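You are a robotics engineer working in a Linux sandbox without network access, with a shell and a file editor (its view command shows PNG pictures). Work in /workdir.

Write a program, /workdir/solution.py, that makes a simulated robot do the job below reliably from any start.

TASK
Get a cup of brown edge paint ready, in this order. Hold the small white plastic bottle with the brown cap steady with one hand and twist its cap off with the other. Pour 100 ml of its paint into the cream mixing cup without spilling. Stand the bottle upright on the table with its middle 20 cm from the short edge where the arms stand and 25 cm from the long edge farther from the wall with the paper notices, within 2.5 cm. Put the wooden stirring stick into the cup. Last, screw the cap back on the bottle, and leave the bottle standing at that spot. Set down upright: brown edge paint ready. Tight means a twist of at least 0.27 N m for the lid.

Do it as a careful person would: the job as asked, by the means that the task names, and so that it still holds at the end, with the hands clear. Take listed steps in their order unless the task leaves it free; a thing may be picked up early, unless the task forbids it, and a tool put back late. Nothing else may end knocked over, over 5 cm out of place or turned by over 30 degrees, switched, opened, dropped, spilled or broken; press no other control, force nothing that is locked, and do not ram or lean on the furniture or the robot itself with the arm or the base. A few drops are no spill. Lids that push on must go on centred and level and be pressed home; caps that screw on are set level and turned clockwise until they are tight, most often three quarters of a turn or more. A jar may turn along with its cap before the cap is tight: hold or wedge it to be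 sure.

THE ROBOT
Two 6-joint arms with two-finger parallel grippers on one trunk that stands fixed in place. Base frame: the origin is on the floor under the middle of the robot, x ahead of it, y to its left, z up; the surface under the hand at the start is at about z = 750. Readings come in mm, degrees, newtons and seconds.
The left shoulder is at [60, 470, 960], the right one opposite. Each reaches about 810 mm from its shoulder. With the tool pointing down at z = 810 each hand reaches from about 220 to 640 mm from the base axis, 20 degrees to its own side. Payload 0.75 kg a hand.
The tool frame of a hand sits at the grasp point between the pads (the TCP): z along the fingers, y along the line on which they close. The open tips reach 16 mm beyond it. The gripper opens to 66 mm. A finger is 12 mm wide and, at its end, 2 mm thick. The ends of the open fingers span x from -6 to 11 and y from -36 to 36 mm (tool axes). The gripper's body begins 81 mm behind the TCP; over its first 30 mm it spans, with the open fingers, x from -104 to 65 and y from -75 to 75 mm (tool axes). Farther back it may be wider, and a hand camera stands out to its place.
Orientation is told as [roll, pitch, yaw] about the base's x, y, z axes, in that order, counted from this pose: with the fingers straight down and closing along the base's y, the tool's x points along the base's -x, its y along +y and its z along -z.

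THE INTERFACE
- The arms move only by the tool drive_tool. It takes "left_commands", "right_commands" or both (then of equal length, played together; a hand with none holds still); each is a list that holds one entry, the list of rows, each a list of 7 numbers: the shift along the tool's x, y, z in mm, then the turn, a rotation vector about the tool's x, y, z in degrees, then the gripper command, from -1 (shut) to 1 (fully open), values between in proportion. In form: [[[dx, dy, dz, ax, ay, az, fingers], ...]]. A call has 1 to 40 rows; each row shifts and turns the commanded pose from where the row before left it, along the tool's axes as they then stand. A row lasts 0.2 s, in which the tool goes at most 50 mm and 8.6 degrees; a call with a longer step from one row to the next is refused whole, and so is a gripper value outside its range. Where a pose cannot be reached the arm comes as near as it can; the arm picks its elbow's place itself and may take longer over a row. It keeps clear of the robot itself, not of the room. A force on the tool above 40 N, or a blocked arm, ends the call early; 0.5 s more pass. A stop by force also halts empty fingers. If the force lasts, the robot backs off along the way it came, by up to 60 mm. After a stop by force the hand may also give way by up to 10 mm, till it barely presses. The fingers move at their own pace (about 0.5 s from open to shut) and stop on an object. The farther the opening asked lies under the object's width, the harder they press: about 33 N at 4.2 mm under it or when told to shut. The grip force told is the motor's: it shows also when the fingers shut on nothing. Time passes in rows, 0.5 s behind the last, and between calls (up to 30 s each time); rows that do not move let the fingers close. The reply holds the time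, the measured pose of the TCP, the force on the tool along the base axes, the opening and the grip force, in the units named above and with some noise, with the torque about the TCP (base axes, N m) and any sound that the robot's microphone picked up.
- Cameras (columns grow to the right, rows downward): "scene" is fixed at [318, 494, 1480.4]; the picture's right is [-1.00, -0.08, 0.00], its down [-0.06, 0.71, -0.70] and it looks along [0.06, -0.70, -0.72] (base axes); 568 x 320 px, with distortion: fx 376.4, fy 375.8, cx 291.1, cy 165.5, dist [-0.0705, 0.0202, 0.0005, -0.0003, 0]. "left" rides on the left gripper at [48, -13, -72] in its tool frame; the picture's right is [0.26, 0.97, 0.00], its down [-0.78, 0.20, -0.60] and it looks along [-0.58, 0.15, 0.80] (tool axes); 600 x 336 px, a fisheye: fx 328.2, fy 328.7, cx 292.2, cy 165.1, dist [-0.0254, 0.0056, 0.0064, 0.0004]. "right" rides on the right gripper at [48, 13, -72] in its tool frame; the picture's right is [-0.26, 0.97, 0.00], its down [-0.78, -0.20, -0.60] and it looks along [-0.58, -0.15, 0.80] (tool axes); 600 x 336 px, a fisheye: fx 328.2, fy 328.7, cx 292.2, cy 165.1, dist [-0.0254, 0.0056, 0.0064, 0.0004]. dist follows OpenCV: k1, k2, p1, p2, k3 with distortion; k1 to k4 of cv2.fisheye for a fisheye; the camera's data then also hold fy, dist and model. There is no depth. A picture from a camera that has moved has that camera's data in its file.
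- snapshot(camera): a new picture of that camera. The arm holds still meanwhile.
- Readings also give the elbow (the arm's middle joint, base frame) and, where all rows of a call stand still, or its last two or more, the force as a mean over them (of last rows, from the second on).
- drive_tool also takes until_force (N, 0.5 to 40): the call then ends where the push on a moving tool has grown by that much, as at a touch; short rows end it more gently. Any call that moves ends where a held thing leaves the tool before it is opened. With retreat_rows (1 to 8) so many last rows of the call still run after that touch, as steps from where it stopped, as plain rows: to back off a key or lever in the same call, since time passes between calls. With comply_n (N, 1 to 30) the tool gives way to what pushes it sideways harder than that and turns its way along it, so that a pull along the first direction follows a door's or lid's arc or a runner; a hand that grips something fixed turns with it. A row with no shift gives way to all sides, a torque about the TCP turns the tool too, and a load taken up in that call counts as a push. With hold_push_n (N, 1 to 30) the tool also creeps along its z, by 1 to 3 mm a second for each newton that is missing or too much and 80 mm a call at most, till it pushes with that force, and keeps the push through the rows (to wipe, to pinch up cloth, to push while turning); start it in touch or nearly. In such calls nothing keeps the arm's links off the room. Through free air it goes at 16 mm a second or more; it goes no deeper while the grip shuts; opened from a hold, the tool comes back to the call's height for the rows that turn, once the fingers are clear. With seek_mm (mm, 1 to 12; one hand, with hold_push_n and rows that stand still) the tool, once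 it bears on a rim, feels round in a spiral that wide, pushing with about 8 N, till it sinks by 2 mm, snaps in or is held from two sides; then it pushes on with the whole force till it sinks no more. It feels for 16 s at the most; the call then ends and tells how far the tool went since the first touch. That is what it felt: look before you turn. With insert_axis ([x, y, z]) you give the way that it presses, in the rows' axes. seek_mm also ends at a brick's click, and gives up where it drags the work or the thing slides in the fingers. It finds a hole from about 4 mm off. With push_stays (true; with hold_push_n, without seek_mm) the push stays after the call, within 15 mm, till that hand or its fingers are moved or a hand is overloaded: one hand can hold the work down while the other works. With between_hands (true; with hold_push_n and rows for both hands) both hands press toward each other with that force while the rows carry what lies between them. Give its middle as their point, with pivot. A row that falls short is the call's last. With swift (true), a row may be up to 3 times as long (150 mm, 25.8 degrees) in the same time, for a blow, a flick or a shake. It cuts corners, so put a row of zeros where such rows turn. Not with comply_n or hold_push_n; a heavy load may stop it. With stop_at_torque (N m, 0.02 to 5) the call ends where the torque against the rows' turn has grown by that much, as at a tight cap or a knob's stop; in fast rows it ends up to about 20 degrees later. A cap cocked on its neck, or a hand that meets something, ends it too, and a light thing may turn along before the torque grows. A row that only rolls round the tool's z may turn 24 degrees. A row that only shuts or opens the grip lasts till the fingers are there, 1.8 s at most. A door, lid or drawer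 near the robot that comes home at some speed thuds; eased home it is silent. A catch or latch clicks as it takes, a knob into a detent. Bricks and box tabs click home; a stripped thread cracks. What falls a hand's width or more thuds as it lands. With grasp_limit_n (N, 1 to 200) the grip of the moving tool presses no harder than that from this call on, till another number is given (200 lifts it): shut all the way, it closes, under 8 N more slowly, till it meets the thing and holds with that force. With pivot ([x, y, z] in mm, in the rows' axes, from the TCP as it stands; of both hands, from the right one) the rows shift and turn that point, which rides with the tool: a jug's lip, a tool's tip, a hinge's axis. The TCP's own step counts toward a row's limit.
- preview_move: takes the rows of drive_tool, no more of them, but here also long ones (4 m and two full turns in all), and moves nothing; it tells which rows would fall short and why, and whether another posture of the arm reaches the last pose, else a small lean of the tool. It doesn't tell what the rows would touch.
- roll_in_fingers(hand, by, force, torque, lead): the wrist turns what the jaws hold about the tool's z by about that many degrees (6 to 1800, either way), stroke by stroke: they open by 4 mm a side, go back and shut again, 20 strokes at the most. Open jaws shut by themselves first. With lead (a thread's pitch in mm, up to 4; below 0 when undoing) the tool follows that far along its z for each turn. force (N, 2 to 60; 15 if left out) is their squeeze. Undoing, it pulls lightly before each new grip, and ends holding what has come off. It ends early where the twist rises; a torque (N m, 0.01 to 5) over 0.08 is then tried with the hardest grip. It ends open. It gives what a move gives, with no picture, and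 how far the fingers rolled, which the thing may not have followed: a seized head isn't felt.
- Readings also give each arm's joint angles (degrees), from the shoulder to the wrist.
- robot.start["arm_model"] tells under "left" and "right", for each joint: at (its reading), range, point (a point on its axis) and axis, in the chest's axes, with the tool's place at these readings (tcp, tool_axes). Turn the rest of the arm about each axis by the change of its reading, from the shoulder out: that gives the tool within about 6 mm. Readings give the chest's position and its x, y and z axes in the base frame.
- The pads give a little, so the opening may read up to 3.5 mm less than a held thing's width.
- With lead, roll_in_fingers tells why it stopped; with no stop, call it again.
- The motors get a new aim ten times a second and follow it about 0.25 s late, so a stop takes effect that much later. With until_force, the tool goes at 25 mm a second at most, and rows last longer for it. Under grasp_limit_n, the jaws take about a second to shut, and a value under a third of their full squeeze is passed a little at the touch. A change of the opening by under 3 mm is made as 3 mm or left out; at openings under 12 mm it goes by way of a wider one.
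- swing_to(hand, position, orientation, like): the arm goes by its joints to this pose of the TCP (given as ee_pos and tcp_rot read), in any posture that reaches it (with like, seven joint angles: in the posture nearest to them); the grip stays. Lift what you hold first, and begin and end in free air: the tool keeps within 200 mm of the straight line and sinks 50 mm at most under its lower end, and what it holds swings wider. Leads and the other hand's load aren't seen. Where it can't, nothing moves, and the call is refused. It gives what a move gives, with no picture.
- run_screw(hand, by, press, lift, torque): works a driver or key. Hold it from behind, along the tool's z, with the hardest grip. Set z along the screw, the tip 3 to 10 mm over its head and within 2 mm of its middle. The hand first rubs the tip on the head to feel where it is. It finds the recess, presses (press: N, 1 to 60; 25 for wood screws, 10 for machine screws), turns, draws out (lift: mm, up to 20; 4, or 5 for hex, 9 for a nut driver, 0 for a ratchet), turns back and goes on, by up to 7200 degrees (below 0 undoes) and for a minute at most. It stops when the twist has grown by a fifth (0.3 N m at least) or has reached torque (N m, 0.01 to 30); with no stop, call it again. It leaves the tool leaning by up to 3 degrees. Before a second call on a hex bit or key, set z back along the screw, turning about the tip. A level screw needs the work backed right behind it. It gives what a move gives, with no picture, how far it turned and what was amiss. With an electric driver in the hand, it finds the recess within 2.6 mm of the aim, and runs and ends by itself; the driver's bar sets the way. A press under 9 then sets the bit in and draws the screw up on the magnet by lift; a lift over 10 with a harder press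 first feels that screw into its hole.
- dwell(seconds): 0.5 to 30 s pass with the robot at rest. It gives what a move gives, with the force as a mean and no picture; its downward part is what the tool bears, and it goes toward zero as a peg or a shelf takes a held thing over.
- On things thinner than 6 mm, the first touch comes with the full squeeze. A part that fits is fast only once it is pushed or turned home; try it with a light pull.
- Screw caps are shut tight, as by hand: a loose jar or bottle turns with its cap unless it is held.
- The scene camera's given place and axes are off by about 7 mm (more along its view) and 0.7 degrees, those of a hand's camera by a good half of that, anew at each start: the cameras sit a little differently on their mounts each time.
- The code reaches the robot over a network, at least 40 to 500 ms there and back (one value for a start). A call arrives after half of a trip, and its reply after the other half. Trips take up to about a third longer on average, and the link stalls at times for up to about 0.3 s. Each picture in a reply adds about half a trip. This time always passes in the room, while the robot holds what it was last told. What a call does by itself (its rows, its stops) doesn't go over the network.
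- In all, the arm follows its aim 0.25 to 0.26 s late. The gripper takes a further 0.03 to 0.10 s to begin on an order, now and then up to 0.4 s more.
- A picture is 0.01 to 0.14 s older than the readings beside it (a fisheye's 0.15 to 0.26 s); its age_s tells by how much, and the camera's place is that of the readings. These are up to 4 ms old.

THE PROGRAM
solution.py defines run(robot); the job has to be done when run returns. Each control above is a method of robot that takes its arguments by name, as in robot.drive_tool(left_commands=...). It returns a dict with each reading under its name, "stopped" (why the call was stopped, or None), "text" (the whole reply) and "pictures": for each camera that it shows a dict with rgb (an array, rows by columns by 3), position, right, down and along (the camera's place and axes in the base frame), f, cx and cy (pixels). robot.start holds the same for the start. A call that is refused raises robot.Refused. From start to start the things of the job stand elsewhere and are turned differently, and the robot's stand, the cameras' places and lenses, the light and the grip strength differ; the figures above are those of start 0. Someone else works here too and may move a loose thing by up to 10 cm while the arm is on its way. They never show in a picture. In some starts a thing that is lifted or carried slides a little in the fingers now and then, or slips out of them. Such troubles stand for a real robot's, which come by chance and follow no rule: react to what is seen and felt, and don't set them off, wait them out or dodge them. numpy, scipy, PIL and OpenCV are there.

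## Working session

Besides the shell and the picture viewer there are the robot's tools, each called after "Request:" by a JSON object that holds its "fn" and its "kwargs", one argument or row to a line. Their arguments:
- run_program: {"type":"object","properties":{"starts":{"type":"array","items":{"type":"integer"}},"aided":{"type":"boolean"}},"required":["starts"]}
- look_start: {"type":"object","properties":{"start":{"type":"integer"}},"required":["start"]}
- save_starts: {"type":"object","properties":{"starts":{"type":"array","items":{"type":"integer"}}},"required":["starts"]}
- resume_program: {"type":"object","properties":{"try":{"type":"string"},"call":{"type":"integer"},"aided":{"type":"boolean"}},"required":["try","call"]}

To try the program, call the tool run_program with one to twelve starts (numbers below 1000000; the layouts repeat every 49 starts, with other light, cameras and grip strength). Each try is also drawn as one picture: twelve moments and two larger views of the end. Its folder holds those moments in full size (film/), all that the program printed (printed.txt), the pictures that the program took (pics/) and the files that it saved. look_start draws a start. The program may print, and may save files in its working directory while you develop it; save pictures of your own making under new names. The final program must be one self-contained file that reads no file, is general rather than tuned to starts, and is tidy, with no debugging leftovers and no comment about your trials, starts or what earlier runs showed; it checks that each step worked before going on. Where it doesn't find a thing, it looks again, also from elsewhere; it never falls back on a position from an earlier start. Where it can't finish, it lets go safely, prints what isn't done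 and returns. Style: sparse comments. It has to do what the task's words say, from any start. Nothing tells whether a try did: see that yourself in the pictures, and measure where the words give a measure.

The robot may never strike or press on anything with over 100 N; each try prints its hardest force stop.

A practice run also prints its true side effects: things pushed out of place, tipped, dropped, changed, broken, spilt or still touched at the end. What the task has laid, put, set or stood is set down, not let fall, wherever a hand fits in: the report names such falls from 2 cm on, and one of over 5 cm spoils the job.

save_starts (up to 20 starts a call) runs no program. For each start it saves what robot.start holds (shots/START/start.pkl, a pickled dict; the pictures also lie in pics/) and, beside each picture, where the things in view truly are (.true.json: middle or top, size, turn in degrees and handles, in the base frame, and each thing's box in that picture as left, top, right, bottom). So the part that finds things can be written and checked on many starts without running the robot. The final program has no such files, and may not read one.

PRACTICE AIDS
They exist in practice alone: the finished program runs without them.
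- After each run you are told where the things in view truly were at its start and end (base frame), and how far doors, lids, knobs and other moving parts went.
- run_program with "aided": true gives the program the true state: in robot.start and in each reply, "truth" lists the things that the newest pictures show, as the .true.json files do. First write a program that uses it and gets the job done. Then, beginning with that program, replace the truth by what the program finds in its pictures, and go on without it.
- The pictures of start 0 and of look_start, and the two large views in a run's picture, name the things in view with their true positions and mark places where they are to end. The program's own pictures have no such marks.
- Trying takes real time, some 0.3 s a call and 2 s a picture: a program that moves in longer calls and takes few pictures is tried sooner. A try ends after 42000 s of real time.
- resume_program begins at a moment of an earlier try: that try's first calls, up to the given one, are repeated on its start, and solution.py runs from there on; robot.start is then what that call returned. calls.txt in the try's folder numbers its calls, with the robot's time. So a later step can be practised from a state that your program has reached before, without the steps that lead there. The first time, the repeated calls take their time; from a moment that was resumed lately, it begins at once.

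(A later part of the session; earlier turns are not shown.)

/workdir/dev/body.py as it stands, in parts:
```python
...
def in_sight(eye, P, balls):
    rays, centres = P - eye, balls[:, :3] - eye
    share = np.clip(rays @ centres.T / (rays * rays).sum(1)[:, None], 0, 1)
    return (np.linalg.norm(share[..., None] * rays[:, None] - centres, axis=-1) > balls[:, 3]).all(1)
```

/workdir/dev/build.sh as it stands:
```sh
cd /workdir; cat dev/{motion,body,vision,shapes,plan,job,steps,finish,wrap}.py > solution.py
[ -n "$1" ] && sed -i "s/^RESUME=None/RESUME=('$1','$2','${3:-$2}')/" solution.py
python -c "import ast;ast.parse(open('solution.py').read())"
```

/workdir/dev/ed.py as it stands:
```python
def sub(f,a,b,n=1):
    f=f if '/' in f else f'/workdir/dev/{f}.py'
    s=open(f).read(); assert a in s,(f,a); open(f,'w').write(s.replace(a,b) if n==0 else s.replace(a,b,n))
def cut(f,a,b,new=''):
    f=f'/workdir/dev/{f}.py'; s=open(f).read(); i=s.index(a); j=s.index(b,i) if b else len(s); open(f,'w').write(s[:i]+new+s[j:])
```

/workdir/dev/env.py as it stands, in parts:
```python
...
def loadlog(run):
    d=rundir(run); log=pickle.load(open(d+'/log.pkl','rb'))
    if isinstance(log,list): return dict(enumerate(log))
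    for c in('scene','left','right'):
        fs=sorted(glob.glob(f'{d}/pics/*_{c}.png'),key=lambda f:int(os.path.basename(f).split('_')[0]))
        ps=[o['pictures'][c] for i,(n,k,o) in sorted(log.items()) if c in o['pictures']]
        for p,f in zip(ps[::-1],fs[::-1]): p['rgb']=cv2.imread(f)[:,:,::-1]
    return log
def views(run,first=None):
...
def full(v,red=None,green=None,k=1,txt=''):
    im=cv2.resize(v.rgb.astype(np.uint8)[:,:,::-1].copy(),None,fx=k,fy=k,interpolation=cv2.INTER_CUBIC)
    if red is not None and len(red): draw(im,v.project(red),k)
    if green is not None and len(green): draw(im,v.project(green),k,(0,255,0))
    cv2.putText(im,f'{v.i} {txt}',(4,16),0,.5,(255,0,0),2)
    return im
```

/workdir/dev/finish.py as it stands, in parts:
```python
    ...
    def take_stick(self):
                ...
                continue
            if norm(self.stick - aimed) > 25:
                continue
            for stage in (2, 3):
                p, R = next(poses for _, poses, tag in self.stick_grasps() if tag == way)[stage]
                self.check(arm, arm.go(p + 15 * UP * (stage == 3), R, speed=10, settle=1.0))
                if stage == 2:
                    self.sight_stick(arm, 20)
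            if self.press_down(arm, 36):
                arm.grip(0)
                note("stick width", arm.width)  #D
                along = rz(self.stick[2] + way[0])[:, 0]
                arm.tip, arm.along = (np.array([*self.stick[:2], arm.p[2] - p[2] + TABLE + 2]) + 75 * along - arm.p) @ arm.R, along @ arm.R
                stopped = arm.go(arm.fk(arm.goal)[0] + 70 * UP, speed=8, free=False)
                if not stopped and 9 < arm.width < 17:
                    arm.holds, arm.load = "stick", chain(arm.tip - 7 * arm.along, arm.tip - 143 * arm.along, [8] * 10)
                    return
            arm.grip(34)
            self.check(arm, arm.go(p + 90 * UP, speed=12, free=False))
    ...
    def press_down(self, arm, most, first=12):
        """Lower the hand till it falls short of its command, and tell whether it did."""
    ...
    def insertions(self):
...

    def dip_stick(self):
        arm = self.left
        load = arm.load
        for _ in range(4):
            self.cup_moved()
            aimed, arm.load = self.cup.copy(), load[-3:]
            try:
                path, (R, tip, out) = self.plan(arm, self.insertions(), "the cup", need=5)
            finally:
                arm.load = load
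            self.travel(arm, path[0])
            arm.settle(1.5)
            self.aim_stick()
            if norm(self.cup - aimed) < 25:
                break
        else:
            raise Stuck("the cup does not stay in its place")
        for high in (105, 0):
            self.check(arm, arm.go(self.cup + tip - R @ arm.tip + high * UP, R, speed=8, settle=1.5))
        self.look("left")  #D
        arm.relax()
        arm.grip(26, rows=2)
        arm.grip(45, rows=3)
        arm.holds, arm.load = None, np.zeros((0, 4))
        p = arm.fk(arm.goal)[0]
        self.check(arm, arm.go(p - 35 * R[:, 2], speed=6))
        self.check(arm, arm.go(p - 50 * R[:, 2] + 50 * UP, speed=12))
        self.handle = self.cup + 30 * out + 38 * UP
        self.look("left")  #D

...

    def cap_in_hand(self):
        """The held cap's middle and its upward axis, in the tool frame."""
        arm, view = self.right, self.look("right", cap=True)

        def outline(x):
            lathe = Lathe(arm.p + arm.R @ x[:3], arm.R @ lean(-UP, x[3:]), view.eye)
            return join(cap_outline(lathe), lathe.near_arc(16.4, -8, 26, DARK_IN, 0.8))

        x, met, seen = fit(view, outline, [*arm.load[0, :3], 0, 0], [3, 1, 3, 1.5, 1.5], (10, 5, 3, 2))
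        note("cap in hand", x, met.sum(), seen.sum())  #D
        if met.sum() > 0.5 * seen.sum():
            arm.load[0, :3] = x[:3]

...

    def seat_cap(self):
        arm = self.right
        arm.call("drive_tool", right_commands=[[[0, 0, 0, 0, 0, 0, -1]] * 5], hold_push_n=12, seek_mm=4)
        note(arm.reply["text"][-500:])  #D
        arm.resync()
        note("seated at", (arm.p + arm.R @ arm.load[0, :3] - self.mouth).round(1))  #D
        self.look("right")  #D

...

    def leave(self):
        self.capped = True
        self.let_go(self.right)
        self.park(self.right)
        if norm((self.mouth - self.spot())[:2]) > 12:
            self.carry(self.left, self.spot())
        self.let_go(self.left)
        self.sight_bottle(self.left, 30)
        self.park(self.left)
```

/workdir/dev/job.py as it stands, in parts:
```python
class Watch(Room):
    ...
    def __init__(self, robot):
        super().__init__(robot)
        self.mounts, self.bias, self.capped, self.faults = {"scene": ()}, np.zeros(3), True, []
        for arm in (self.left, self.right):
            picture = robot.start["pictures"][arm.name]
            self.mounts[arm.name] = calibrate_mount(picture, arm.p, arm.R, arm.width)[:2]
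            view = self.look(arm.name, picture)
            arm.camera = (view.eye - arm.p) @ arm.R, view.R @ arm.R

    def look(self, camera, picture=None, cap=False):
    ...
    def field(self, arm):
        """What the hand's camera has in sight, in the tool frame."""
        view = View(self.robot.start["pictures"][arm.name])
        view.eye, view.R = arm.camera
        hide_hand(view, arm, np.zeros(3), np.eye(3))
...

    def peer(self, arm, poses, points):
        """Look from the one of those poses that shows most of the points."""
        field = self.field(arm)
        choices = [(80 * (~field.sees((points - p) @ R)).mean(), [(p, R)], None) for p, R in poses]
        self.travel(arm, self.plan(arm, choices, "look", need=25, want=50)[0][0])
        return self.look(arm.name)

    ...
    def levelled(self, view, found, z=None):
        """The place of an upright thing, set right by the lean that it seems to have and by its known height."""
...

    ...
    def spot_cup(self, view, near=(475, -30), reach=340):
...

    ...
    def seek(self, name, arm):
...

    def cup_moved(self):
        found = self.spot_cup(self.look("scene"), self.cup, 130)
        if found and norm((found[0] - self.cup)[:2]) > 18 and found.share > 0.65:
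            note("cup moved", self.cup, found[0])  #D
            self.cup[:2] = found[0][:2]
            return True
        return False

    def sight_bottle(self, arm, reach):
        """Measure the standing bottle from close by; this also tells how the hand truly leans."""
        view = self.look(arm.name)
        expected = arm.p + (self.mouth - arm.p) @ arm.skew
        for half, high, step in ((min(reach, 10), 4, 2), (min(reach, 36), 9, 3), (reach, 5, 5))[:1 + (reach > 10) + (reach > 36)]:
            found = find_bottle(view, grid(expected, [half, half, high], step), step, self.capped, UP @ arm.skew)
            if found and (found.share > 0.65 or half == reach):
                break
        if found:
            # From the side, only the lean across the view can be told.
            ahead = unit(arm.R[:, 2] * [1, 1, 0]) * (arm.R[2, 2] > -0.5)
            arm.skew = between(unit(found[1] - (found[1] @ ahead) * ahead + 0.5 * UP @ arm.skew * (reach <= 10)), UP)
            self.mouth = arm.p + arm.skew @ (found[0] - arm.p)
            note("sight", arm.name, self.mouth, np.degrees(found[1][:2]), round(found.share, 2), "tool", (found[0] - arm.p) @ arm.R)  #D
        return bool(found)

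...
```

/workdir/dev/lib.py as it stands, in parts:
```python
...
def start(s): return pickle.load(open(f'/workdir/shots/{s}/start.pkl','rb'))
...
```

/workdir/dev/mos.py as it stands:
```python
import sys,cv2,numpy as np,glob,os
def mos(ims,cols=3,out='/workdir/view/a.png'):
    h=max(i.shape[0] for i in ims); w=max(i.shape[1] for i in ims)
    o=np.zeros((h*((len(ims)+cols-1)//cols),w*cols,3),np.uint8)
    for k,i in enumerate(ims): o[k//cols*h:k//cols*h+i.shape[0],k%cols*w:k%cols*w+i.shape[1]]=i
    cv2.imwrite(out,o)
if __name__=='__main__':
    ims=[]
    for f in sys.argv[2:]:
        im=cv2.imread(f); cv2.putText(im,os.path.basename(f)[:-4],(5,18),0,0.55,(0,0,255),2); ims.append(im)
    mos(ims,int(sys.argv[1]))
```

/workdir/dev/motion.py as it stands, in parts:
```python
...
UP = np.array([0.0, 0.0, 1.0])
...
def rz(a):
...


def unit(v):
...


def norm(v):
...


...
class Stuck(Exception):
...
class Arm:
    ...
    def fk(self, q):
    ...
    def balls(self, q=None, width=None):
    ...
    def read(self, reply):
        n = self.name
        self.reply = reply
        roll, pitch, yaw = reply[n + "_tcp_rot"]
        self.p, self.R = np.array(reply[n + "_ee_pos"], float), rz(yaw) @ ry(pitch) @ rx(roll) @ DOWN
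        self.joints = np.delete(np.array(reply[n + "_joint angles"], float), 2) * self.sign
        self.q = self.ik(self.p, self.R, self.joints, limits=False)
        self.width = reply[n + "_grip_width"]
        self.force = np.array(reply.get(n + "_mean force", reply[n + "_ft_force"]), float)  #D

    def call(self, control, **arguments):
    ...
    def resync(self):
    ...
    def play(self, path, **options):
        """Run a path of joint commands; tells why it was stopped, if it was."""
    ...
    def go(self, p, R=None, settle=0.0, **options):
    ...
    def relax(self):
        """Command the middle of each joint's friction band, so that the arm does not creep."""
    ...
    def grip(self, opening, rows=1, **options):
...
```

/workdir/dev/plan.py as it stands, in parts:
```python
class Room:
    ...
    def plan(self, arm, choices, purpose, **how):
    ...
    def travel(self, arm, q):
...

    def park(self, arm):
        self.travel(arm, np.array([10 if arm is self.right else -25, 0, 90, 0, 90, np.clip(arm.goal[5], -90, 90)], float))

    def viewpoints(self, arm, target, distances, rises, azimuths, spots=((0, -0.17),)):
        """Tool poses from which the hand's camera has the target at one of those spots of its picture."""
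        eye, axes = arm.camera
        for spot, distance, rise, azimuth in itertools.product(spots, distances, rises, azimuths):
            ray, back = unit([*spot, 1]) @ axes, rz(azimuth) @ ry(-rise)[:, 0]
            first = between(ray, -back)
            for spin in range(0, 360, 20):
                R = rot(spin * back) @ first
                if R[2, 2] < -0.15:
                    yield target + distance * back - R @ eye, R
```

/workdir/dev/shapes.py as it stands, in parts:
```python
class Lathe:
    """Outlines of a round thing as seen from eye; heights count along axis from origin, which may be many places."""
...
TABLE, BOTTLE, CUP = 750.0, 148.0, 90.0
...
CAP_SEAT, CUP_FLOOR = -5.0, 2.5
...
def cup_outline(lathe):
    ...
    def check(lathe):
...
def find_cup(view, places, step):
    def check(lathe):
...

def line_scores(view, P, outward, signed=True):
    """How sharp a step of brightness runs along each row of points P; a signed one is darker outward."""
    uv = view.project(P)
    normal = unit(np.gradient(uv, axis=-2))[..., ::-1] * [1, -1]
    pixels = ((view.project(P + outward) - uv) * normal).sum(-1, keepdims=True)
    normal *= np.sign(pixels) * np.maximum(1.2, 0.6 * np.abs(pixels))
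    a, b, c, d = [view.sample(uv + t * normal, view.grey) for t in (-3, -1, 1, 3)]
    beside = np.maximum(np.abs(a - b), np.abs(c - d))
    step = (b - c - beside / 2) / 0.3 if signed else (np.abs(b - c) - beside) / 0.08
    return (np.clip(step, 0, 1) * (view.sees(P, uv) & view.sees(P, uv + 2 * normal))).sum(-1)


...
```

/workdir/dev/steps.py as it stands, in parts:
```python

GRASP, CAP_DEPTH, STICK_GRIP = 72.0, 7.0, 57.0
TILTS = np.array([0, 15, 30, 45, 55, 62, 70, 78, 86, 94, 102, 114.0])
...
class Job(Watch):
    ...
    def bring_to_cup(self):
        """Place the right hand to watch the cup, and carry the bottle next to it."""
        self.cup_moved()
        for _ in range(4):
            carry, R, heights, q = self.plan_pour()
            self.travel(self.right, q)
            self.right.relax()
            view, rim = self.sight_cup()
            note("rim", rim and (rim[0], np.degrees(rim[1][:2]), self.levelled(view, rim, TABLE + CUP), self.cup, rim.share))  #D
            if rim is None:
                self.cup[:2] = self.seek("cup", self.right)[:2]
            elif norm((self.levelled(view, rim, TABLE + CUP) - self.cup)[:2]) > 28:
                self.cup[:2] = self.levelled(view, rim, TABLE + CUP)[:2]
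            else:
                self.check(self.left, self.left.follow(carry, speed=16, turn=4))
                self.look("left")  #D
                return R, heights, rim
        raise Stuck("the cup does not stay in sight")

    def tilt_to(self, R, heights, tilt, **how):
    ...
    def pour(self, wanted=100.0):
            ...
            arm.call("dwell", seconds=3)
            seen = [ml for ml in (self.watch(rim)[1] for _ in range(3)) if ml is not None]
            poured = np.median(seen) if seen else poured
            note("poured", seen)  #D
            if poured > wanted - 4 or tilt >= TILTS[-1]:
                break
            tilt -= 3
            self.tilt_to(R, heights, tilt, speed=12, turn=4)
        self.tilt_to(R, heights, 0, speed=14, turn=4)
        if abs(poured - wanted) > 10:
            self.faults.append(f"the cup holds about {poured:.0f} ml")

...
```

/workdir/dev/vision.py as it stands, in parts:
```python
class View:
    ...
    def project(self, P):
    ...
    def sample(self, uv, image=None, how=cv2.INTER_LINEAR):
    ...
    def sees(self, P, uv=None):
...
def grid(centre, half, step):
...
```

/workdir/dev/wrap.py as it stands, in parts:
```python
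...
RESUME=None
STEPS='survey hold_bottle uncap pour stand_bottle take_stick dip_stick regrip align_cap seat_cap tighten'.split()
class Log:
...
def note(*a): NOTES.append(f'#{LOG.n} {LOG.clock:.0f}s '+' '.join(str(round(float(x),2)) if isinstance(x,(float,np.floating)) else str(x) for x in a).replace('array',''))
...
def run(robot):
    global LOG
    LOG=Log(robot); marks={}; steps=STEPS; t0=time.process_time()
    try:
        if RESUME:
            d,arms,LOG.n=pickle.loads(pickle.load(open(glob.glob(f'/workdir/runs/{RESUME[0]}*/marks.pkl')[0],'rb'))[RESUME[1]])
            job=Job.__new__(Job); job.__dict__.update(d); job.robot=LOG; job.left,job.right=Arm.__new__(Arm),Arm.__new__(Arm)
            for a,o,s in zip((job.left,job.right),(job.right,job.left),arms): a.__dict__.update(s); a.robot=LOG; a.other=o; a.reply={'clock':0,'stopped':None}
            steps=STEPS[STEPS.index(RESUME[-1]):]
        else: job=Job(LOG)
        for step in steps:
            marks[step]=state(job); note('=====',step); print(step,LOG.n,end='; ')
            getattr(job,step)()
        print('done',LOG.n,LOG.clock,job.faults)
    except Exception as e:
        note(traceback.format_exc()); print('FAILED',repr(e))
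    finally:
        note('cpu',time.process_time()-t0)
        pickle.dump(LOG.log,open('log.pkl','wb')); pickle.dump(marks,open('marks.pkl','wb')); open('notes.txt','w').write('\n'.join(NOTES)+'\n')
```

```bash
cd /workdir; python dev/notes.py $(ls runs | tail -1) align_cap
```

```text
>> /workdir/runs/019_start0
#225 246s ===== align_cap
#225 246s plan the bottle's mouth 7 gap 40 [ 48. 34. 71. 0. 75. -160.]
   T bottle[401, -86, 825]/1 cup[480, -2, 795]/0 stick[496, -4, 819]/59 lid[395, -99, 962]/2
#227 254s cap in hand [ 0.56 -0.74 4.92 -0.27 0.8 ] 33 45
#228 254s sight right [397.78 -83.75 896.61] [-4.1 0.01] 0.84 tool [12.09 -7.86 69.26]
#228 254s off [ 1.75 11.13 -29.76]
   T lid[396, -88, 931]/2
#234 260s sight right [399.42 -82.51 899.29] [-3.01 0.31] 0.85 tool [ 2.6 0.11 36.95]
#234 260s off [ 2.68 0.48 -18.98]
   T lid[398, -88, 912]/1
#238 263s sight right [399.33 -82.81 898.59] [-3.25 0.4 ] 0.76 tool [ 1.21 -1.09 17.89]
#238 263s off [0.3 0.47 0.02]
#238 263s ===== seat_cap
#239 282s 8, 16.1]
right_mean force: [-2.67, 1.84, 12.01]
right_torque: [-0.05, 0.38, -0.01]
right_grip_width: 31.9
right_gripper_force: 32.8
right_joint angles: [49.7, 35.4, 0.0, 67.9, -3.1, 74.7, -154.1]
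right_elbow: [204.0, -300.0, 1170.0]
right joints allow a turn about the tool's z of: [330.0, -20.0]
the right tool went since the first touch: [2.5, 2.5, -1.2]
chest position: [-0.1, -0.1, 960.0]
chest axes: [[1.0, 0.0, 0.0003], [0.0, 1.0, 0.0], [-0.0003, 0.0, 1.0]]
stops so far: 1, the hardest at 58 N
#239 282s seated at [ 5.8 4.6 -2.3]
   T bottle[402, -83, 825]/2 lid[404, -83, 897]/2
#240 282s ===== tighten
#241 284s -134.54 [404.8 -79.4 901. ] [-0.25, -0.11, 0.04] [-6. -7. 14.9] [-0.17, 0.31, -0.06] None
#242 286s -114.54 [404.9 -79.8 900.7] [-0.4, 0.07, 0.05] [-3.1 -3.9 17.7] [-0.18, 0.24, -0.1] None
#244 287s -94.69 [404.9 -80.1 900.3] [-0.37, 0.07, 0.05] [-7.8 -8.3 16.7] [-0.14, 0.22, -0.11] None
#245 288s -74.62 [404.9 -80.2 899.9] [-0.37, 0.2, 0.08] [-4.4 -5.6 16.8] [-0.1, 0.19, -0.09] None
#247 290s -54.31 [404.6 -80.2 899.6] [-0.27, 0.63, 0.02] [-4.7 -7.8 17.6] [-0.11, 0.12, -0.17] None
#248 291s -34.65 [404.5 -79.6 899.2] [0.0, 0.12, 0.09] [-10.2 -12.3 15.5] [-0.02, 0.26, -0.21] None
   T bottle[404, -82, 824]/1 lid[405, -82, 895]/1
#250 293s -14.68 [404.6 -79.1 899. ] [-0.3, 0.03, 0.06] [ -9.3 -10.4 15.4] [-0.03, 0.27, -0.14] None
#251 294s 5.35 [404.4 -78.9 898.9] [-0.52, 0.1, 0.04] [-6.6 -7.9 16.6] [-0.1, 0.21, -0.12] None
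#253 296s 25.44 [404.4 -78.6 898.5] [-0.22, -0.12, 0.04] [ -8.6 -11.1 15. ] [-0.19, 0.16, -0.08] None
#254 297s 45.45 [404.3 -78.4 898. ] [-0.61, 0.15, 0.06] [-4.8 -3.6 17.4] [-0.21, 0.1, -0.01] None
#256 299s 65.45 [404.2 -78.3 897.5] [-0.62, 0.13, 0.04] [-5.6 -4.1 18.2] [-0.19, 0.03, -0.05] None
#257 300s 85.36 [404.2 -78.1 897.2] [-0.66, 0.28, 0.05] [-4.2 -4.6 18.4] [-0.21, 0.02, -0.03] None
#259 302s 104.14 [404.2 -77.9 896.8] [-0.49, 0.29, 0.43] [-4.8 -5.6 16.7] [-0.19, 0.07, -0.33] None
#260 303s 123.22 [402.8 -75.6 896.1] [-0.3, 0.24, 0.61] [-2.3 -2.3 16.3] [-0.24, -0.1, -0.39] None
   T bottle[403, -79, 824]/0 lid[403, -79, 893]/0
#262 306s 143.27 [402.3 -72.1 895.2] [-0.41, 0.32, 0.6] [ 6. 10.3 18.3] [-0.14, -0.18, -0.64] None
#263 308s 164.0 [402.5 -70.2 895.8] [-0.07, 0.21, 0.53] [ 5.7 10.9 17.8] [0.07, -0.18, -0.46] None
   T bottle[400, -81, 824]/1 lid[400, -82, 894]/1
#264 308s cpu 1.31
```

```bash
cd /workdir; cat > /tmp/a.py <<'E'
PARTS=['motion','body','vision','shapes']; exec(open('/workdir/dev/env.py').read())
S=[start(n) for n in range(0,100)]
E=np.array([s['pictures']['scene']['position'] for s in S]); print(E.min(0),E.max(0),E[46])
class F: start=S[0]
L=Arm(F,'left'); P=grid([450,-40,800],[250,250,0],25)
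for q in ([-25,0,90,0,90,0],[-5,-25,125,0,80,0],[0,-25,125,0,80,0],[-10,-40,135,0,80,0],[5,-10,110,0,80,0],[0,0,110,0,70,0],[-10,0,120,0,60,0]):
    B=L.balls(np.array(q,float)); h=[1-in_sight(e,P,B).mean() for e in E]; print(q,L.fk(np.array(q,float))[0],np.mean(h).round(3),np.max(h).round(3),round(min(np.linalg.norm(B[:,:3]-e,axis=1).min() for e in E)))
log=loadlog('019'); print(log[239][2]['text'][:300]); print(log[239][2].keys())
E
python /tmp/a.py
```

```text
[-243.9 -856.  1305.1] [1242.9  837.3 1870. ] [1000.4  672.5 1762.5]
[-25, 0, 90, 0, 90, 0] [ 386.26  317.86 1059.96] 0.044 0.787 226
[-5, -25, 125, 0, 80, 0] [ 282.2   450.56 1005.12] 0.008 0.469 202
[0, -25, 125, 0, 80, 0] [ 283.05  470.   1005.12] 0.006 0.417 188
[-10, -40, 135, 0, 80, 0] [ 226.86  440.58 1002.96] 0.002 0.138 225
[5, -10, 110, 0, 80, 0] [ 361.28  496.36 1013.73] 0.016 0.977 159
[0, 0, 110, 0, 70, 0] [401.9  470.   957.35] 0.013 0.796 187
[-10, 0, 120, 0, 60, 0] [374.94 414.47 909.96] 0.01 0.501 222
clock: 282.5
left_ee_pos: [400.3, -91.8, 827.8]
left_tcp_rot: [-14.4, -80.6, -32.9]
left_ft_force: [2.0, -1.0, 0.3]
left_mean force: [2.21, -3.03, -0.02]
left_torque: [-0.19, 0.36, -0.12]
left_grip_width: 50.0
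left_gripper_force: 29.1
left_joint angles: [63.6, 53.2, 0.0, 87.7, 23.4, -43.8, -12.4]
le
dict_keys(['stopped', 'text', 'clock', 'left_ee_pos', 'left_tcp_rot', 'left_ft_force', 'left_mean force', 'left_torque', 'left_grip_width', 'left_gripper_force', 'left_joint angles', 'left_elbow', 'right_ee_pos', 'right_tcp_rot', 'right_ft_force', 'right_mean force', 'right_torque', 'right_grip_width', 'right_gripper_force', 'right_joint angles', 'right_elbow', "right joints allow a turn about the tool's z of", 'the right tool went since the first touch', 'chest position', 'chest axes', 'stops so far', 'truth', 'pictures'])
```

```bash
cd /workdir; cat > /tmp/a.py <<'E'
PARTS=['motion','body','vision','shapes']; exec(open('/workdir/dev/env.py').read())
V=views('017')
mos([full(V[i]) for i in (194,200,204,230)],2)
E
python /tmp/a.py
```

```text
(no output)
```

View /workdir/view/a.png

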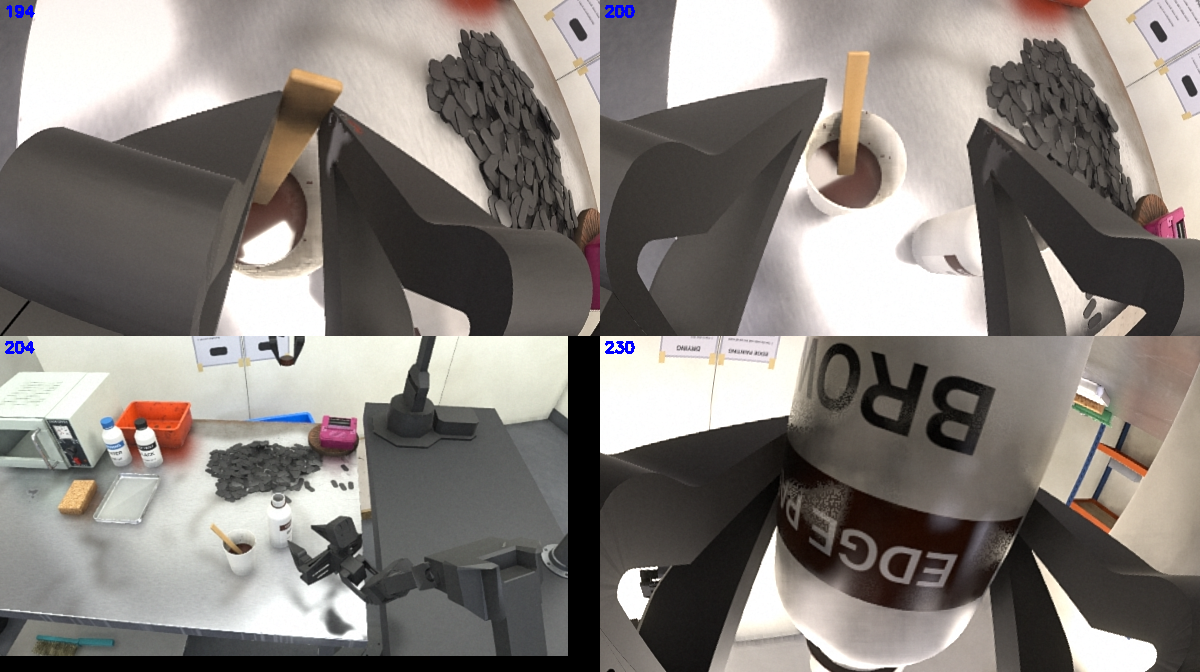

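```bash
cd /workdir/dev; python - <<'E'
from ed import *
cut('plan','    def park','    def viewpoints','''    def park(self, arm):
        """Fold the arm where it hides least of the table from the scene camera."""
        eye, table = np.array(self.robot.start["pictures"]["scene"]["position"]), grid([450, -40, TABLE + 50], [250, 250, 0], 50)
        postures = [np.array([turn * arm.sign[0], -40, 135, 0, 80, np.clip(arm.goal[5], -90, 90)]) for turn in (10, -15, 35)]
        self.travel(arm, max(postures, key=lambda q: in_sight(eye, table, arm.balls(q)).mean()))

''')
sub('motion','''        self.force = np.array(''','''        self.twist = -np.array(reply[n + "_torque"]) @ self.R[:, 2]
        self.force = np.array(''')
sub('job','''        field = self.field(arm)
        choices = [(80 * (~field.sees((points - p) @ R)).mean(), [(p, R)], None) for p, R in poses]
''','''        field, other = self.field(arm), arm.other.balls()
        choices = [(80 - 80 * (field.sees((points - p) @ R) & in_sight(p + R @ field.eye, points, other)).mean(), [(p, R)], None)
                   for p, R in poses]
''')
cut('job','    def cup_moved','    def sight_bottle','''    def cup_moved(self, view=None):
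        """Whether the view shows that the cup was shifted, or None if it does not show the cup."""
        view = view or self.look("scene")
        found = self.spot_cup(view, self.cup, 130)
        if not found or found.share < 0.65:
            return None
        shift = (found.place + self.cup_offsets.get(view.fisheye, 0) - self.cup) * [1, 1, 0]
        moved = norm(shift) > (8 if not view.fisheye and False in self.cup_offsets else 22)
        note("cup shift", view.fisheye, shift)  #D
        self.cup += shift * moved
        self.cup_offsets[view.fisheye] = self.cup - found.place
        return moved

''')
sub('job','''        self.mounts, self.bias, self.capped, self.faults = {"scene": ()}, np.zeros(3), True, []
''','''        self.mounts, self.bias, self.cup_offsets = {"scene": ()}, np.zeros(3), {}
        self.capped, self.faults = True, []
''')
sub('shapes','def line_scores','''def find_handle(view, rim):
    """The upper end of a stick that leans in the cup, or None."""
    warm, best = np.log((view.rgb[..., 0] + 15) / (view.rgb[..., 2] + 15)), (0.1, None)
    for azimuth, slew, foot in itertools.product(range(0, 360, 6), (-50, -25, 0, 25, 50), (24, 10)):
        low = rim - foot * rz(azimuth + slew)[:, 0] - (CUP - CUP_FLOOR) * UP
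        along = unit(rim + 31 * rz(azimuth)[:, 0] - low)
        P = low + np.arange(85, 146, 5.0)[:, None] * along
        beside = 14 * unit(np.cross(along, view.eye - rim))
        middle, *sides = [view.sample(view.project(P + s * beside), warm) for s in (0, 1, -1)]
        score = (np.clip(middle - np.max(sides, 0), 0, 0.3) * view.sees(P)).mean()
        if score > best[0]:
            best = score, low + 150 * along
    find_handle.score = best[0]  #D
    return best[1]


def line_scores''')
sub('steps','''        self.tilt_to(R, heights, 0, speed=14, turn=4)
''','''        self.cup_offsets = {True: self.cup - self.levelled(self.look("right"), rim, TABLE + CUP)}
        self.tilt_to(R, heights, 0, speed=14, turn=4)
''')
sub('steps','''                self.cup[:2] = self.seek("cup", self.right)[:2]
''','''                self.cup[:2], self.cup_offsets = self.seek("cup", self.right)[:2], {}
''')
sub('steps','''                self.cup[:2] = self.levelled(view, rim, TABLE + CUP)[:2]
''','''                self.cup[:2], self.cup_offsets = self.levelled(view, rim, TABLE + CUP)[:2], {}
''')
sub('finish','''            if self.press_down(arm, 36):
''','''            if self.press_down(arm, 36):
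                arm.relax()
''')
cut('finish','    def dip_stick','    def cap_in_hand','''    def over_cup(self):
        """Hold the stick over the cup, once that is seen to stand where it was aimed at."""
        arm, load = self.left, self.left.load
        self.cup_moved()
        for _ in range(4):
            arm.load = load[-3:]
            try:
                path, way = self.plan(arm, self.insertions(), "the cup", need=5)
            finally:
                arm.load = load
            self.travel(arm, path[0])
            moved = self.cup_moved()
            if moved is None:
                poses = self.viewpoints(self.right, self.cup, (260, 330), (35, 50), range(180, 360, 20), ((-0.33, -0.3),))
                moved = self.cup_moved(self.peer(self.right, poses, cup_outline(Lathe(self.cup, UP, self.right.shoulder))[0][::3]))
                self.park(self.right)
            if not moved:
                return way
        raise Stuck("the cup does not stay in its place")

    def dip_stick(self):
        arm = self.left
        R, tip, out = self.over_cup()
        self.look("left")  #D
        self.check(arm, arm.go(self.cup + tip - R @ arm.tip + 105 * UP, R, speed=8, settle=2.0))
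        self.check(arm, arm.go(self.cup + tip - R @ arm.tip, speed=8))
        self.look("left")  #D
        arm.relax()
        arm.grip(24, rows=3)
        arm.grip(50, rows=3)
        arm.holds, arm.load = None, np.zeros((0, 4))
        p = arm.fk(arm.goal)[0]
        self.check(arm, arm.go(p - 35 * R[:, 2], speed=6))
        self.check(arm, arm.go(p - 50 * R[:, 2] + 50 * UP, speed=12))
        arm.grip(66)
        self.handle = self.cup + 40 * out + 36 * UP
        return self.sight_handle(self.look("left")) or self.sight_handle(self.look("scene"))

    def sight_handle(self, view):
        cup = find_cup(view, grid(self.cup, [32, 32, 8 * view.fisheye], 4), 4)
        top = cup and find_handle(view, cup.place)
        note("handle", cup, top, cup and find_handle.score)  #D
        if top is not None:
            self.handle = self.cup + top - cup.place
        return top is not None

''')
cut('finish','    def seat_cap','    def leave','''    def cap_height(self):
        arm = self.right
        return (arm.p + arm.R @ arm.load[0, :3] - self.mouth)[2]

    def seat_cap(self):
        arm = self.right
        self.check(arm, arm.go(arm.p - (self.cap_height() + 7) * UP, speed=3, free=False))
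        note("pressed", self.cap_height(), arm.force)  #D
        if self.cap_height() > 3.5:
            arm.relax()
            arm.call("drive_tool", right_commands=[[[0, 0, 0, 0, 0, 0, -1]] * 5], hold_push_n=10, seek_mm=4)
            arm.resync()
            note("sought", self.cap_height(), arm.reply.get("the right tool went since the first touch"), arm.reply["stopped"])  #D
        self.look("right")  #D
        return self.cap_height() < 3.5

    def roll(self, angle, step, **options):
        """Turn the right hand about its own axis, clockwise from above; gives the angle that it went."""
        arm, before = self.right, self.right.q[5]
        rows = max(1, round(abs(angle) / step))
        turned = arm.cmd + np.outer(np.arange(1, rows + 1) / rows, [0, 0, 0, 0, 0, angle])
        arm.goal = arm.goal + [0, 0, 0, 0, 0, angle]
        arm.play(turned, **options)
        return arm.q[5] - before

    def tighten(self):
        """Turn the cap till it resists firmly; gives how far it went and the greatest twist."""
        arm, turned, twists = self.right, 0, [0]
        while turned < 900 and max(twists) < TWIST and sum(twist > 0.2 for twist in twists) < 10:
            room = 165 - arm.q[5]
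            if room < 8:
                arm.relax()
                arm.grip(46, rows=2)
                self.roll(-150, 8)
                arm.grip(0)
                turned += 1
            elif twists[-1] > 0.13:
                turned += max(1, self.roll(3, 3))
            else:
                turned += max(1, self.roll(min(room, 150), 5 if turned < 200 else 3, stop_at_torque=0.08))
            twists.append(arm.twist)
            note("twist", turned, arm.twist, self.cap_height(), arm.reply.get("sound"))  #D
        self.look("right")  #D
        return turned, max(twists)

''')
sub('steps','GRASP, CAP_DEPTH, STICK_GRIP = 72.0, 7.0, 57.0','GRASP, CAP_DEPTH, STICK_GRIP, TWIST = 72.0, 7.0, 57.0, 0.42')
sub('wrap',"seat_cap tighten'","seat_cap tighten leave'")
sub('wrap',"            getattr(job,step)()\n","            r=getattr(job,step)()\n            if r is not None: note('->',r); print('->',r,end='; ')\n")
E
cd ..; bash dev/build.sh
```

```text
(no output)
```

Request:
{"fn": "run_program", "kwargs": {
  "starts": [3,7,13,17],
  "aided": true
}}

```text
start 3: the program ran to its end; ended at 361 s after 325 calls; force stops 0; side effects: none; picture: runs/020_start3/film.png
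truly, at the start (base frame, mm): brown paint bottle middle [391.0, -115.0, 824.0], turned -138.0 degrees; mixing cup middle [492.0, -7.0, 795.0], turned -52.0 degrees; steel table top [830.0, -270.0, 750.0], turned -90.0 degrees; stirring stick middle [280.0, 51.0, 752.0], turned -69.0 degrees; lid middle [391.0, -115.0, 893.0], turned -138.0 degrees; leather tab middle [399.0, -274.0, 751.0], turned -45.0 degrees; leather tab middle [338.0, -323.0, 751.0], turned -40.0 degrees; leather tab middle [347.0, -336.0, 753.0], turned -79.0 degrees; leather tab middle [246.0, -336.0, 751.0], turned -66.0 degrees; leather tab middle [382.0, -320.0, 754.0], turned 33.0 degrees; leather tab middle [370.0, -325.0, 752.0], turned 75.0 degrees; leather tab middle [270.0, -347.0, 751.0], turned -68.0 degrees; leather tab middle [419.0, -308.0, 758.0], turned 1.0 degrees; leather tab middle [224.0, -343.0, 751.0], turned -88.0 degrees; leather tab middle [416.0, -318.0, 756.0], turned -33.0 degrees; leather tab middle [409.0, -327.0, 757.0], turned 5.0 degrees
truly, at the end (base frame, mm): brown paint bottle middle [367.0, -150.0, 824.0], turned -129.0 degrees; mixing cup middle [492.0, -7.0, 795.0], turned -52.0 degrees; steel table top [830.0, -270.0, 750.0], turned -90.0 degrees; stirring stick middle [509.0, -12.0, 820.0], turned 175.0 degrees; pink paint box flap middle [264.0, -502.0, 807.0], turned to -0.0 degrees (shut 0.0, open 115.0); edge paint box middle [260.0, -544.0, 788.0], turned -95.0 degrees; pink box roller middle [258.0, -574.0, 794.0], turned to 0.0 degrees (shut 0.0, open 360.0); leather tab middle [240.0, -418.0, 751.0], turned -58.0 degrees; leather tab middle [321.0, -425.0, 760.0], turned -30.0 degrees; leather tab middle [319.0, -446.0, 754.0], turned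 -45.0 degrees; leather tab middle [332.0, -426.0, 758.0], turned 3.0 degrees; leather tab middle [224.0, -343.0, 751.0], turned -88.0 degrees; leather tab middle [325.0, -468.0, 755.0], turned -63.0 degrees; leather tab middle [323.0, -432.0, 753.0], turned -13.0 degrees; round bamboo stand middle [274.0, -549.0, 759.0], turned -90.0 degrees; leather tab middle [326.0, -402.0, 754.0], turned 37.0 degrees
truly, parts that move: pink paint box flap turns from 0 (shut) to 115 (open) degrees: -0 at the start, -0 to -0 on the way, -0 at the end; pink box roller turns from 0 (shut) to 360 (open) degrees: 0 at the start, 0 to 0 on the way, 0 at the end
survey 0; hold_bottle 6; uncap 36; pour 75; stand_bottle 153; take_stick 168; dip_stick 188; -> True; regrip 202; align_cap 225; seat_cap 239; -> True; tighten 241; -> (np.float64(331.5050397388392), np.float64(0.6632471317894277)); leave 316; done 325 361.3 []

start 7: the program ran to its end; ended at 59 s after 30 calls; force stops 0; side effects: none; picture: runs/020_start7/film.png
truly, at the start (base frame, mm): brown paint bottle middle [301.0, -144.0, 824.0], turned 167.0 degrees; mixing cup middle [484.0, 10.0, 795.0], turned -48.0 degrees; steel table top [830.0, -220.0, 750.0], turned -90.0 degrees; stirring stick middle [345.0, 10.0, 752.0], turned 158.0 degrees; lid middle [301.0, -144.0, 893.0], turned 167.0 degrees; leather tab middle [378.0, -317.0, 761.0], turned 74.0 degrees; leather tab middle [385.0, -340.0, 763.0], turned 6.0 degrees; leather tab middle [408.0, -299.0, 758.0], turned -36.0 degrees; leather tab middle [409.0, -277.0, 757.0], turned 5.0 degrees; leather tab middle [388.0, -325.0, 759.0], turned -56.0 degrees; leather tab middle [382.0, -270.0, 754.0], turned 33.0 degrees; leather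 tab middle [419.0, -258.0, 758.0], turned 1.0 degrees; leather tab middle [362.0, -342.0, 761.0], turned -64.0 degrees; leather tab middle [416.0, -268.0, 756.0], turned -33.0 degrees; leather tab middle [414.0, -295.0, 757.0], turned 11.0 degrees; leather tab middle [370.0, -275.0, 752.0], turned 75.0 degrees
truly, at the end (base frame, mm): brown paint bottle middle [301.0, -144.0, 824.0], turned 167.0 degrees; mixing cup middle [484.0, 10.0, 795.0], turned -48.0 degrees; stirring stick middle [345.0, 10.0, 752.0], turned 158.0 degrees; pink paint box flap middle [264.0, -452.0, 807.0], turned to -0.0 degrees (shut 0.0, open 115.0); edge paint box middle [260.0, -494.0, 788.0], turned -95.0 degrees; pink box roller middle [258.0, -524.0, 794.0], turned to 0.0 degrees (shut 0.0, open 360.0); round bamboo stand middle [274.0, -498.0, 759.0], turned -90.0 degrees; leather tab middle [240.0, -368.0, 751.0], turned -58.0 degrees; leather tab middle [325.0, -418.0, 755.0], turned -63.0 degrees; leather tab middle [321.0, -375.0, 760.0], turned -30.0 degrees; leather tab middle [319.0, -396.0, 754.0], turned -45.0 degrees; leather tab middle [332.0, -376.0, 758.0], turned 3.0 degrees; leather tab middle [343.0, -399.0, 759.0], turned -43.0 degrees; leather tab middle [323.0, -382.0, 753.0], turned -13.0 degrees; leather tab middle [344.0, -436.0, 755.0], turned -35.0 degrees; leather tab middle [339.0, -423.0, 752.0], turned 10.0 degrees
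truly, parts that move: pink paint box flap turns from 0 (shut) to 115 (open) degrees: -0 at the start, -0 to -0 on the way, -0 at the end; pink box roller turns from 0 (shut) to 360 (open) degrees: 0 at the start, 0 to 0 on the way, 0 at the end
survey 0; hold_bottle 6; FAILED Stuck('the cap could not be reached')

start 13: the program ran to its end; ended at 490 s after 413 calls; force stops 0; side effects: none; picture: runs/020_start13/film.png
truly, at the start (base frame, mm): brown paint bottle middle [368.0, -91.0, 824.0], turned -3.0 degrees; mixing cup middle [514.0, 28.0, 795.0], turned -66.0 degrees; steel table top [830.0, -270.0, 750.0], turned -90.0 degrees; stirring stick middle [250.0, -113.0, 752.0], turned -88.0 degrees; lid middle [368.0, -91.0, 893.0], turned -3.0 degrees; leather tab middle [419.0, -308.0, 758.0], turned 1.0 degrees; leather tab middle [399.0, -274.0, 751.0], turned -45.0 degrees; leather tab middle [416.0, -318.0, 756.0], turned -33.0 degrees; leather tab middle [382.0, -320.0, 754.0], turned 33.0 degrees; leather tab middle [409.0, -327.0, 757.0], turned 5.0 degrees; leather tab middle [370.0, -325.0, 752.0], turned 75.0 degrees; leather tab middle [426.0, -304.0, 753.0], turned 3.0 degrees; leather tab middle [445.0, -320.0, 758.0], turned -39.0 degrees; leather tab middle [408.0, -349.0, 758.0], turned -36.0 degrees; leather tab middle [338.0, -323.0, 751.0], turned -40.0 degrees; leather tab middle [347.0, -336.0, 753.0], turned -79.0 degrees
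truly, at the end (base frame, mm): brown paint bottle middle [368.0, -139.0, 824.0], turned 5.0 degrees; mixing cup middle [518.0, 27.0, 795.0], turned -66.0 degrees; steel table top [830.0, -270.0, 750.0], turned -90.0 degrees; stirring stick middle [534.0, 29.0, 819.0], turned -173.0 degrees; pink paint box flap middle [264.0, -502.0, 807.0], turned to -0.0 degrees (shut 0.0, open 115.0); edge paint box middle [260.0, -544.0, 788.0], turned -95.0 degrees; lid middle [368.0, -139.0, 893.0], turned 38.0 degrees; pink box roller middle [258.0, -574.0, 794.0], turned to 0.0 degrees (shut 0.0, open 360.0); leather tab middle [240.0, -418.0, 751.0], turned -58.0 degrees; leather tab middle [321.0, -425.0, 760.0], turned -30.0 degrees; leather tab middle [319.0, -446.0, 754.0], turned -45.0 degrees; leather tab middle [332.0, -426.0, 758.0], turned 3.0 degrees; leather tab middle [325.0, -468.0, 755.0], turned -63.0 degrees; round bamboo stand middle [274.0, -549.0, 759.0], turned -90.0 degrees; leather tab middle [323.0, -432.0, 753.0], turned -13.0 degrees; leather tab middle [224.0, -343.0, 751.0], turned -88.0 degrees
truly, parts that move: pink paint box flap turns from 0 (shut) to 115 (open) degrees: -0 at the start, -0 to -0 on the way, -0 at the end; pink box roller turns from 0 (shut) to 360 (open) degrees: 0 at the start, 0 to 0 on the way, 0 at the end
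survey 0; hold_bottle 6; uncap 32; pour 95; stand_bottle 171; take_stick 185; dip_stick 268; -> True; regrip 286; align_cap 307; seat_cap 338; -> True; tighten 342; -> (np.float64(309.5454106801035), np.float64(0.676732533596842)); leave 393; done 413 490.4 []

start 17: the program ran to its end; ended at 480 s after 299 calls; force stops 0; side effects: none; picture: runs/020_start17/film.png
truly, at the start (base frame, mm): brown paint bottle middle [355.0, -64.0, 824.0], turned -102.0 degrees; mixing cup middle [493.0, -109.0, 795.0], turned -119.0 degrees; steel table top [830.0, -220.0, 750.0], turned -90.0 degrees; stirring stick middle [261.0, 78.0, 752.0], turned 49.0 degrees; lid middle [355.0, -64.0, 893.0], turned -102.0 degrees; leather tab middle [399.0, -224.0, 751.0], turned -45.0 degrees; leather tab middle [339.0, -273.0, 751.0], turned -40.0 degrees; leather tab middle [382.0, -270.0, 754.0], turned 33.0 degrees; leather tab middle [347.0, -286.0, 753.0], turned -79.0 degrees; leather tab middle [370.0, -275.0, 752.0], turned 75.0 degrees; leather tab middle [419.0, -258.0, 758.0], turned 1.0 degrees; leather tab middle [246.0, -286.0, 751.0], turned -66.0 degrees; leather tab middle [270.0, -297.0, 751.0], turned -68.0 degrees; leather tab middle [416.0, -268.0, 756.0], turned -33.0 degrees; leather tab middle [409.0, -277.0, 757.0], turned 5.0 degrees; leather tab middle [426.0, -254.0, 753.0], turned 3.0 degrees
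truly, at the end (base frame, mm): brown paint bottle middle [383.0, -99.0, 824.0], turned -107.0 degrees; mixing cup middle [493.0, -109.0, 795.0], turned -119.0 degrees; steel table top [830.0, -220.0, 750.0], turned -90.0 degrees; stirring stick middle [509.0, -112.0, 819.0], turned -8.0 degrees; pink paint box flap middle [264.0, -452.0, 807.0], turned to -0.0 degrees (shut 0.0, open 115.0); edge paint box middle [260.0, -494.0, 788.0], turned -95.0 degrees; pink box roller middle [258.0, -524.0, 794.0], turned to 0.0 degrees (shut 0.0, open 360.0); round bamboo stand middle [274.0, -499.0, 759.0], turned -90.0 degrees; leather tab middle [240.0, -368.0, 751.0], turned -58.0 degrees; leather tab middle [325.0, -418.0, 755.0], turned -63.0 degrees; leather tab middle [321.0, -375.0, 760.0], turned -30.0 degrees; leather tab middle [319.0, -396.0, 754.0], turned -45.0 degrees; leather tab middle [332.0, -376.0, 758.0], turned 3.0 degrees; leather tab middle [343.0, -399.0, 759.0], turned -43.0 degrees; leather tab middle [323.0, -382.0, 753.0], turned -13.0 degrees; leather tab middle [334.0, -406.0, 752.0], turned 20.0 degrees
truly, parts that move: pink paint box flap turns from 0 (shut) to 115 (open) degrees: -0 at the start, -0 to -0 on the way, -0 at the end; pink box roller turns from 0 (shut) to 360 (open) degrees: 0 at the start, 0 to 0 on the way, 0 at the end
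survey 0; hold_bottle 6; uncap 28; pour 66; stand_bottle 144; take_stick 159; dip_stick 188; -> True; regrip 203; align_cap 228; seat_cap 249; -> False; tighten 253; -> (np.float64(922.9053160853628), np.float64(0.09510072497384223)); leave 282; done 299 479.6 []
```

```bash
cd /workdir; grep -h "corner\|bias\| spot" runs/020_start{3,13,17}/notes.txt | cut -c1-170; python dev/notes.py 020_start7 | tail -42 | cut -c1-150
```

```text
#4 3s corner [190.58 107.27   1.06   1.07] 38 27
#6 5s corner [197.2  108.71   0.8    1.2 ] 31 29
#6 5s scene corner (np.float64(-0.4964664088873534), ([218.3 , 120.53, 750.  ]), ([74.27, 28.59], dtype=float32))
#9 8s bias [ -8.66 -16.28   0.  ] True
#20 23s bias [ -1.73 -13.98   0.  ] True
#168 161s spot [ 404.72 -144.09  898.  ] [ 407.47 -144.88  898.63]
#4 3s corner [179.93 117.38   4.73   5.57] 40 35
#6 6s corner [191.98 118.83   5.24   6.19] 32 40
#6 6s scene corner (np.float64(0.7192012089600546), ([191.21, 100.82, 750.  ]), ([64.57, 38.  ], dtype=float32))
#9 9s bias [-0.86  7.18  0.  ] True
#20 25s bias [31.68 15.71  0.  ] True
#185 196s spot [ 395.12 -129.98  898.  ] [ 398.86 -125.13  886.11]
#4 3s corner [194.29 166.15  -3.09  -2.68] 40 36
#6 6s corner [198.07 164.66  -2.96  -2.07] 34 36
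#6 6s scene corner (np.float64(-0.2627434883952118), ([208.  , 148.61, 750.  ]), ([67.26, 41.91], dtype=float32))
#9 8s bias [1.75 1.25 0.  ] True
#17 22s bias [20.79 -0.    0.  ] True
#159 170s spot [396.88 -94.21 898.  ] [398.81 -98.06 885.9 ]
>> /workdir/runs/020_start7
#0 0s ===== survey
   T bottle[301, -144, 824]/0 cup[484, 10, 795]/0 stick[345, 10, 752]/0 lid[301, -144, 893]/0
#1 0s seek bottle False [ 312.12 -140.09 897.98]
#2 0s seek cup False [493.24 13.55 839.93]
#2 0s plan look 2 gap 50 [-48. 18. 85. -27. 86. -56.]
#4 4s corner [202.41 170.87 -0.26 0.16] 40 40
#4 4s plan look 7 gap 50 [-50. 23. 101. -24. 74. -31.]
#6 6s corner [202.5 168.18 -1.05 -0.58] 34 40
#6 6s scene corner ((0.6889100229871745), ([213.59, 160.31, 750. ]), ([66.8 , 12.13], dtype=float32))
#6 6s ===== hold_bottle
#6 6s plan the cap 1 gap 40 [53. 17. 99. 0. 64. 32.]
#10 14s seek bottle False [ 312.17 -140.16 897.97]
#10 14s plan the cap 3 gap 40 [53. 17. 99. 0. 64. 32.]
#14 22s seek bottle False [ 312.09 -140.1 897.97]
#14 22s plan the cap 3 gap 40 [53. 17. 99. 0. 64. 32.]
#18 31s seek bottle False [ 312.14 -140.19 897.97]
#18 31s plan the cap 3 gap 40 [53. 17. 99. 0. 64. 32.]
#22 42s seek bottle False [ 312.05 -140.18 897.96]
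#22 42s plan the cap 3 gap 40 [53. 17. 99. 0. 64. 32.]
#26 50s seek bottle False [ 312.1 -140.08 897.97]
#26 50s plan the cap 3 gap 40 [53. 17. 99. 0. 64. 32.]
#30 59s seek bottle False [ 312.12 -140.18 897.97]
#30 59s Traceback (most recent call last):
 File "solution.py", line 1618, in run
 r=getattr(job,step)()
 File "solution.py", line 1182, in hold_bottle
 self.reach_cap((0, 15, 30, 45), close=False)
 ~~~~~~~~~~~~~~^^^^^^^^^^^^^^^^^^^^^^^^^^^^^^
 File "solution.py", line 1133, in reach_cap
 raise Stuck("the cap could not be reached")
<run_path>.Stuck: the cap could not be reached
#30 59s cpu 7.77
```

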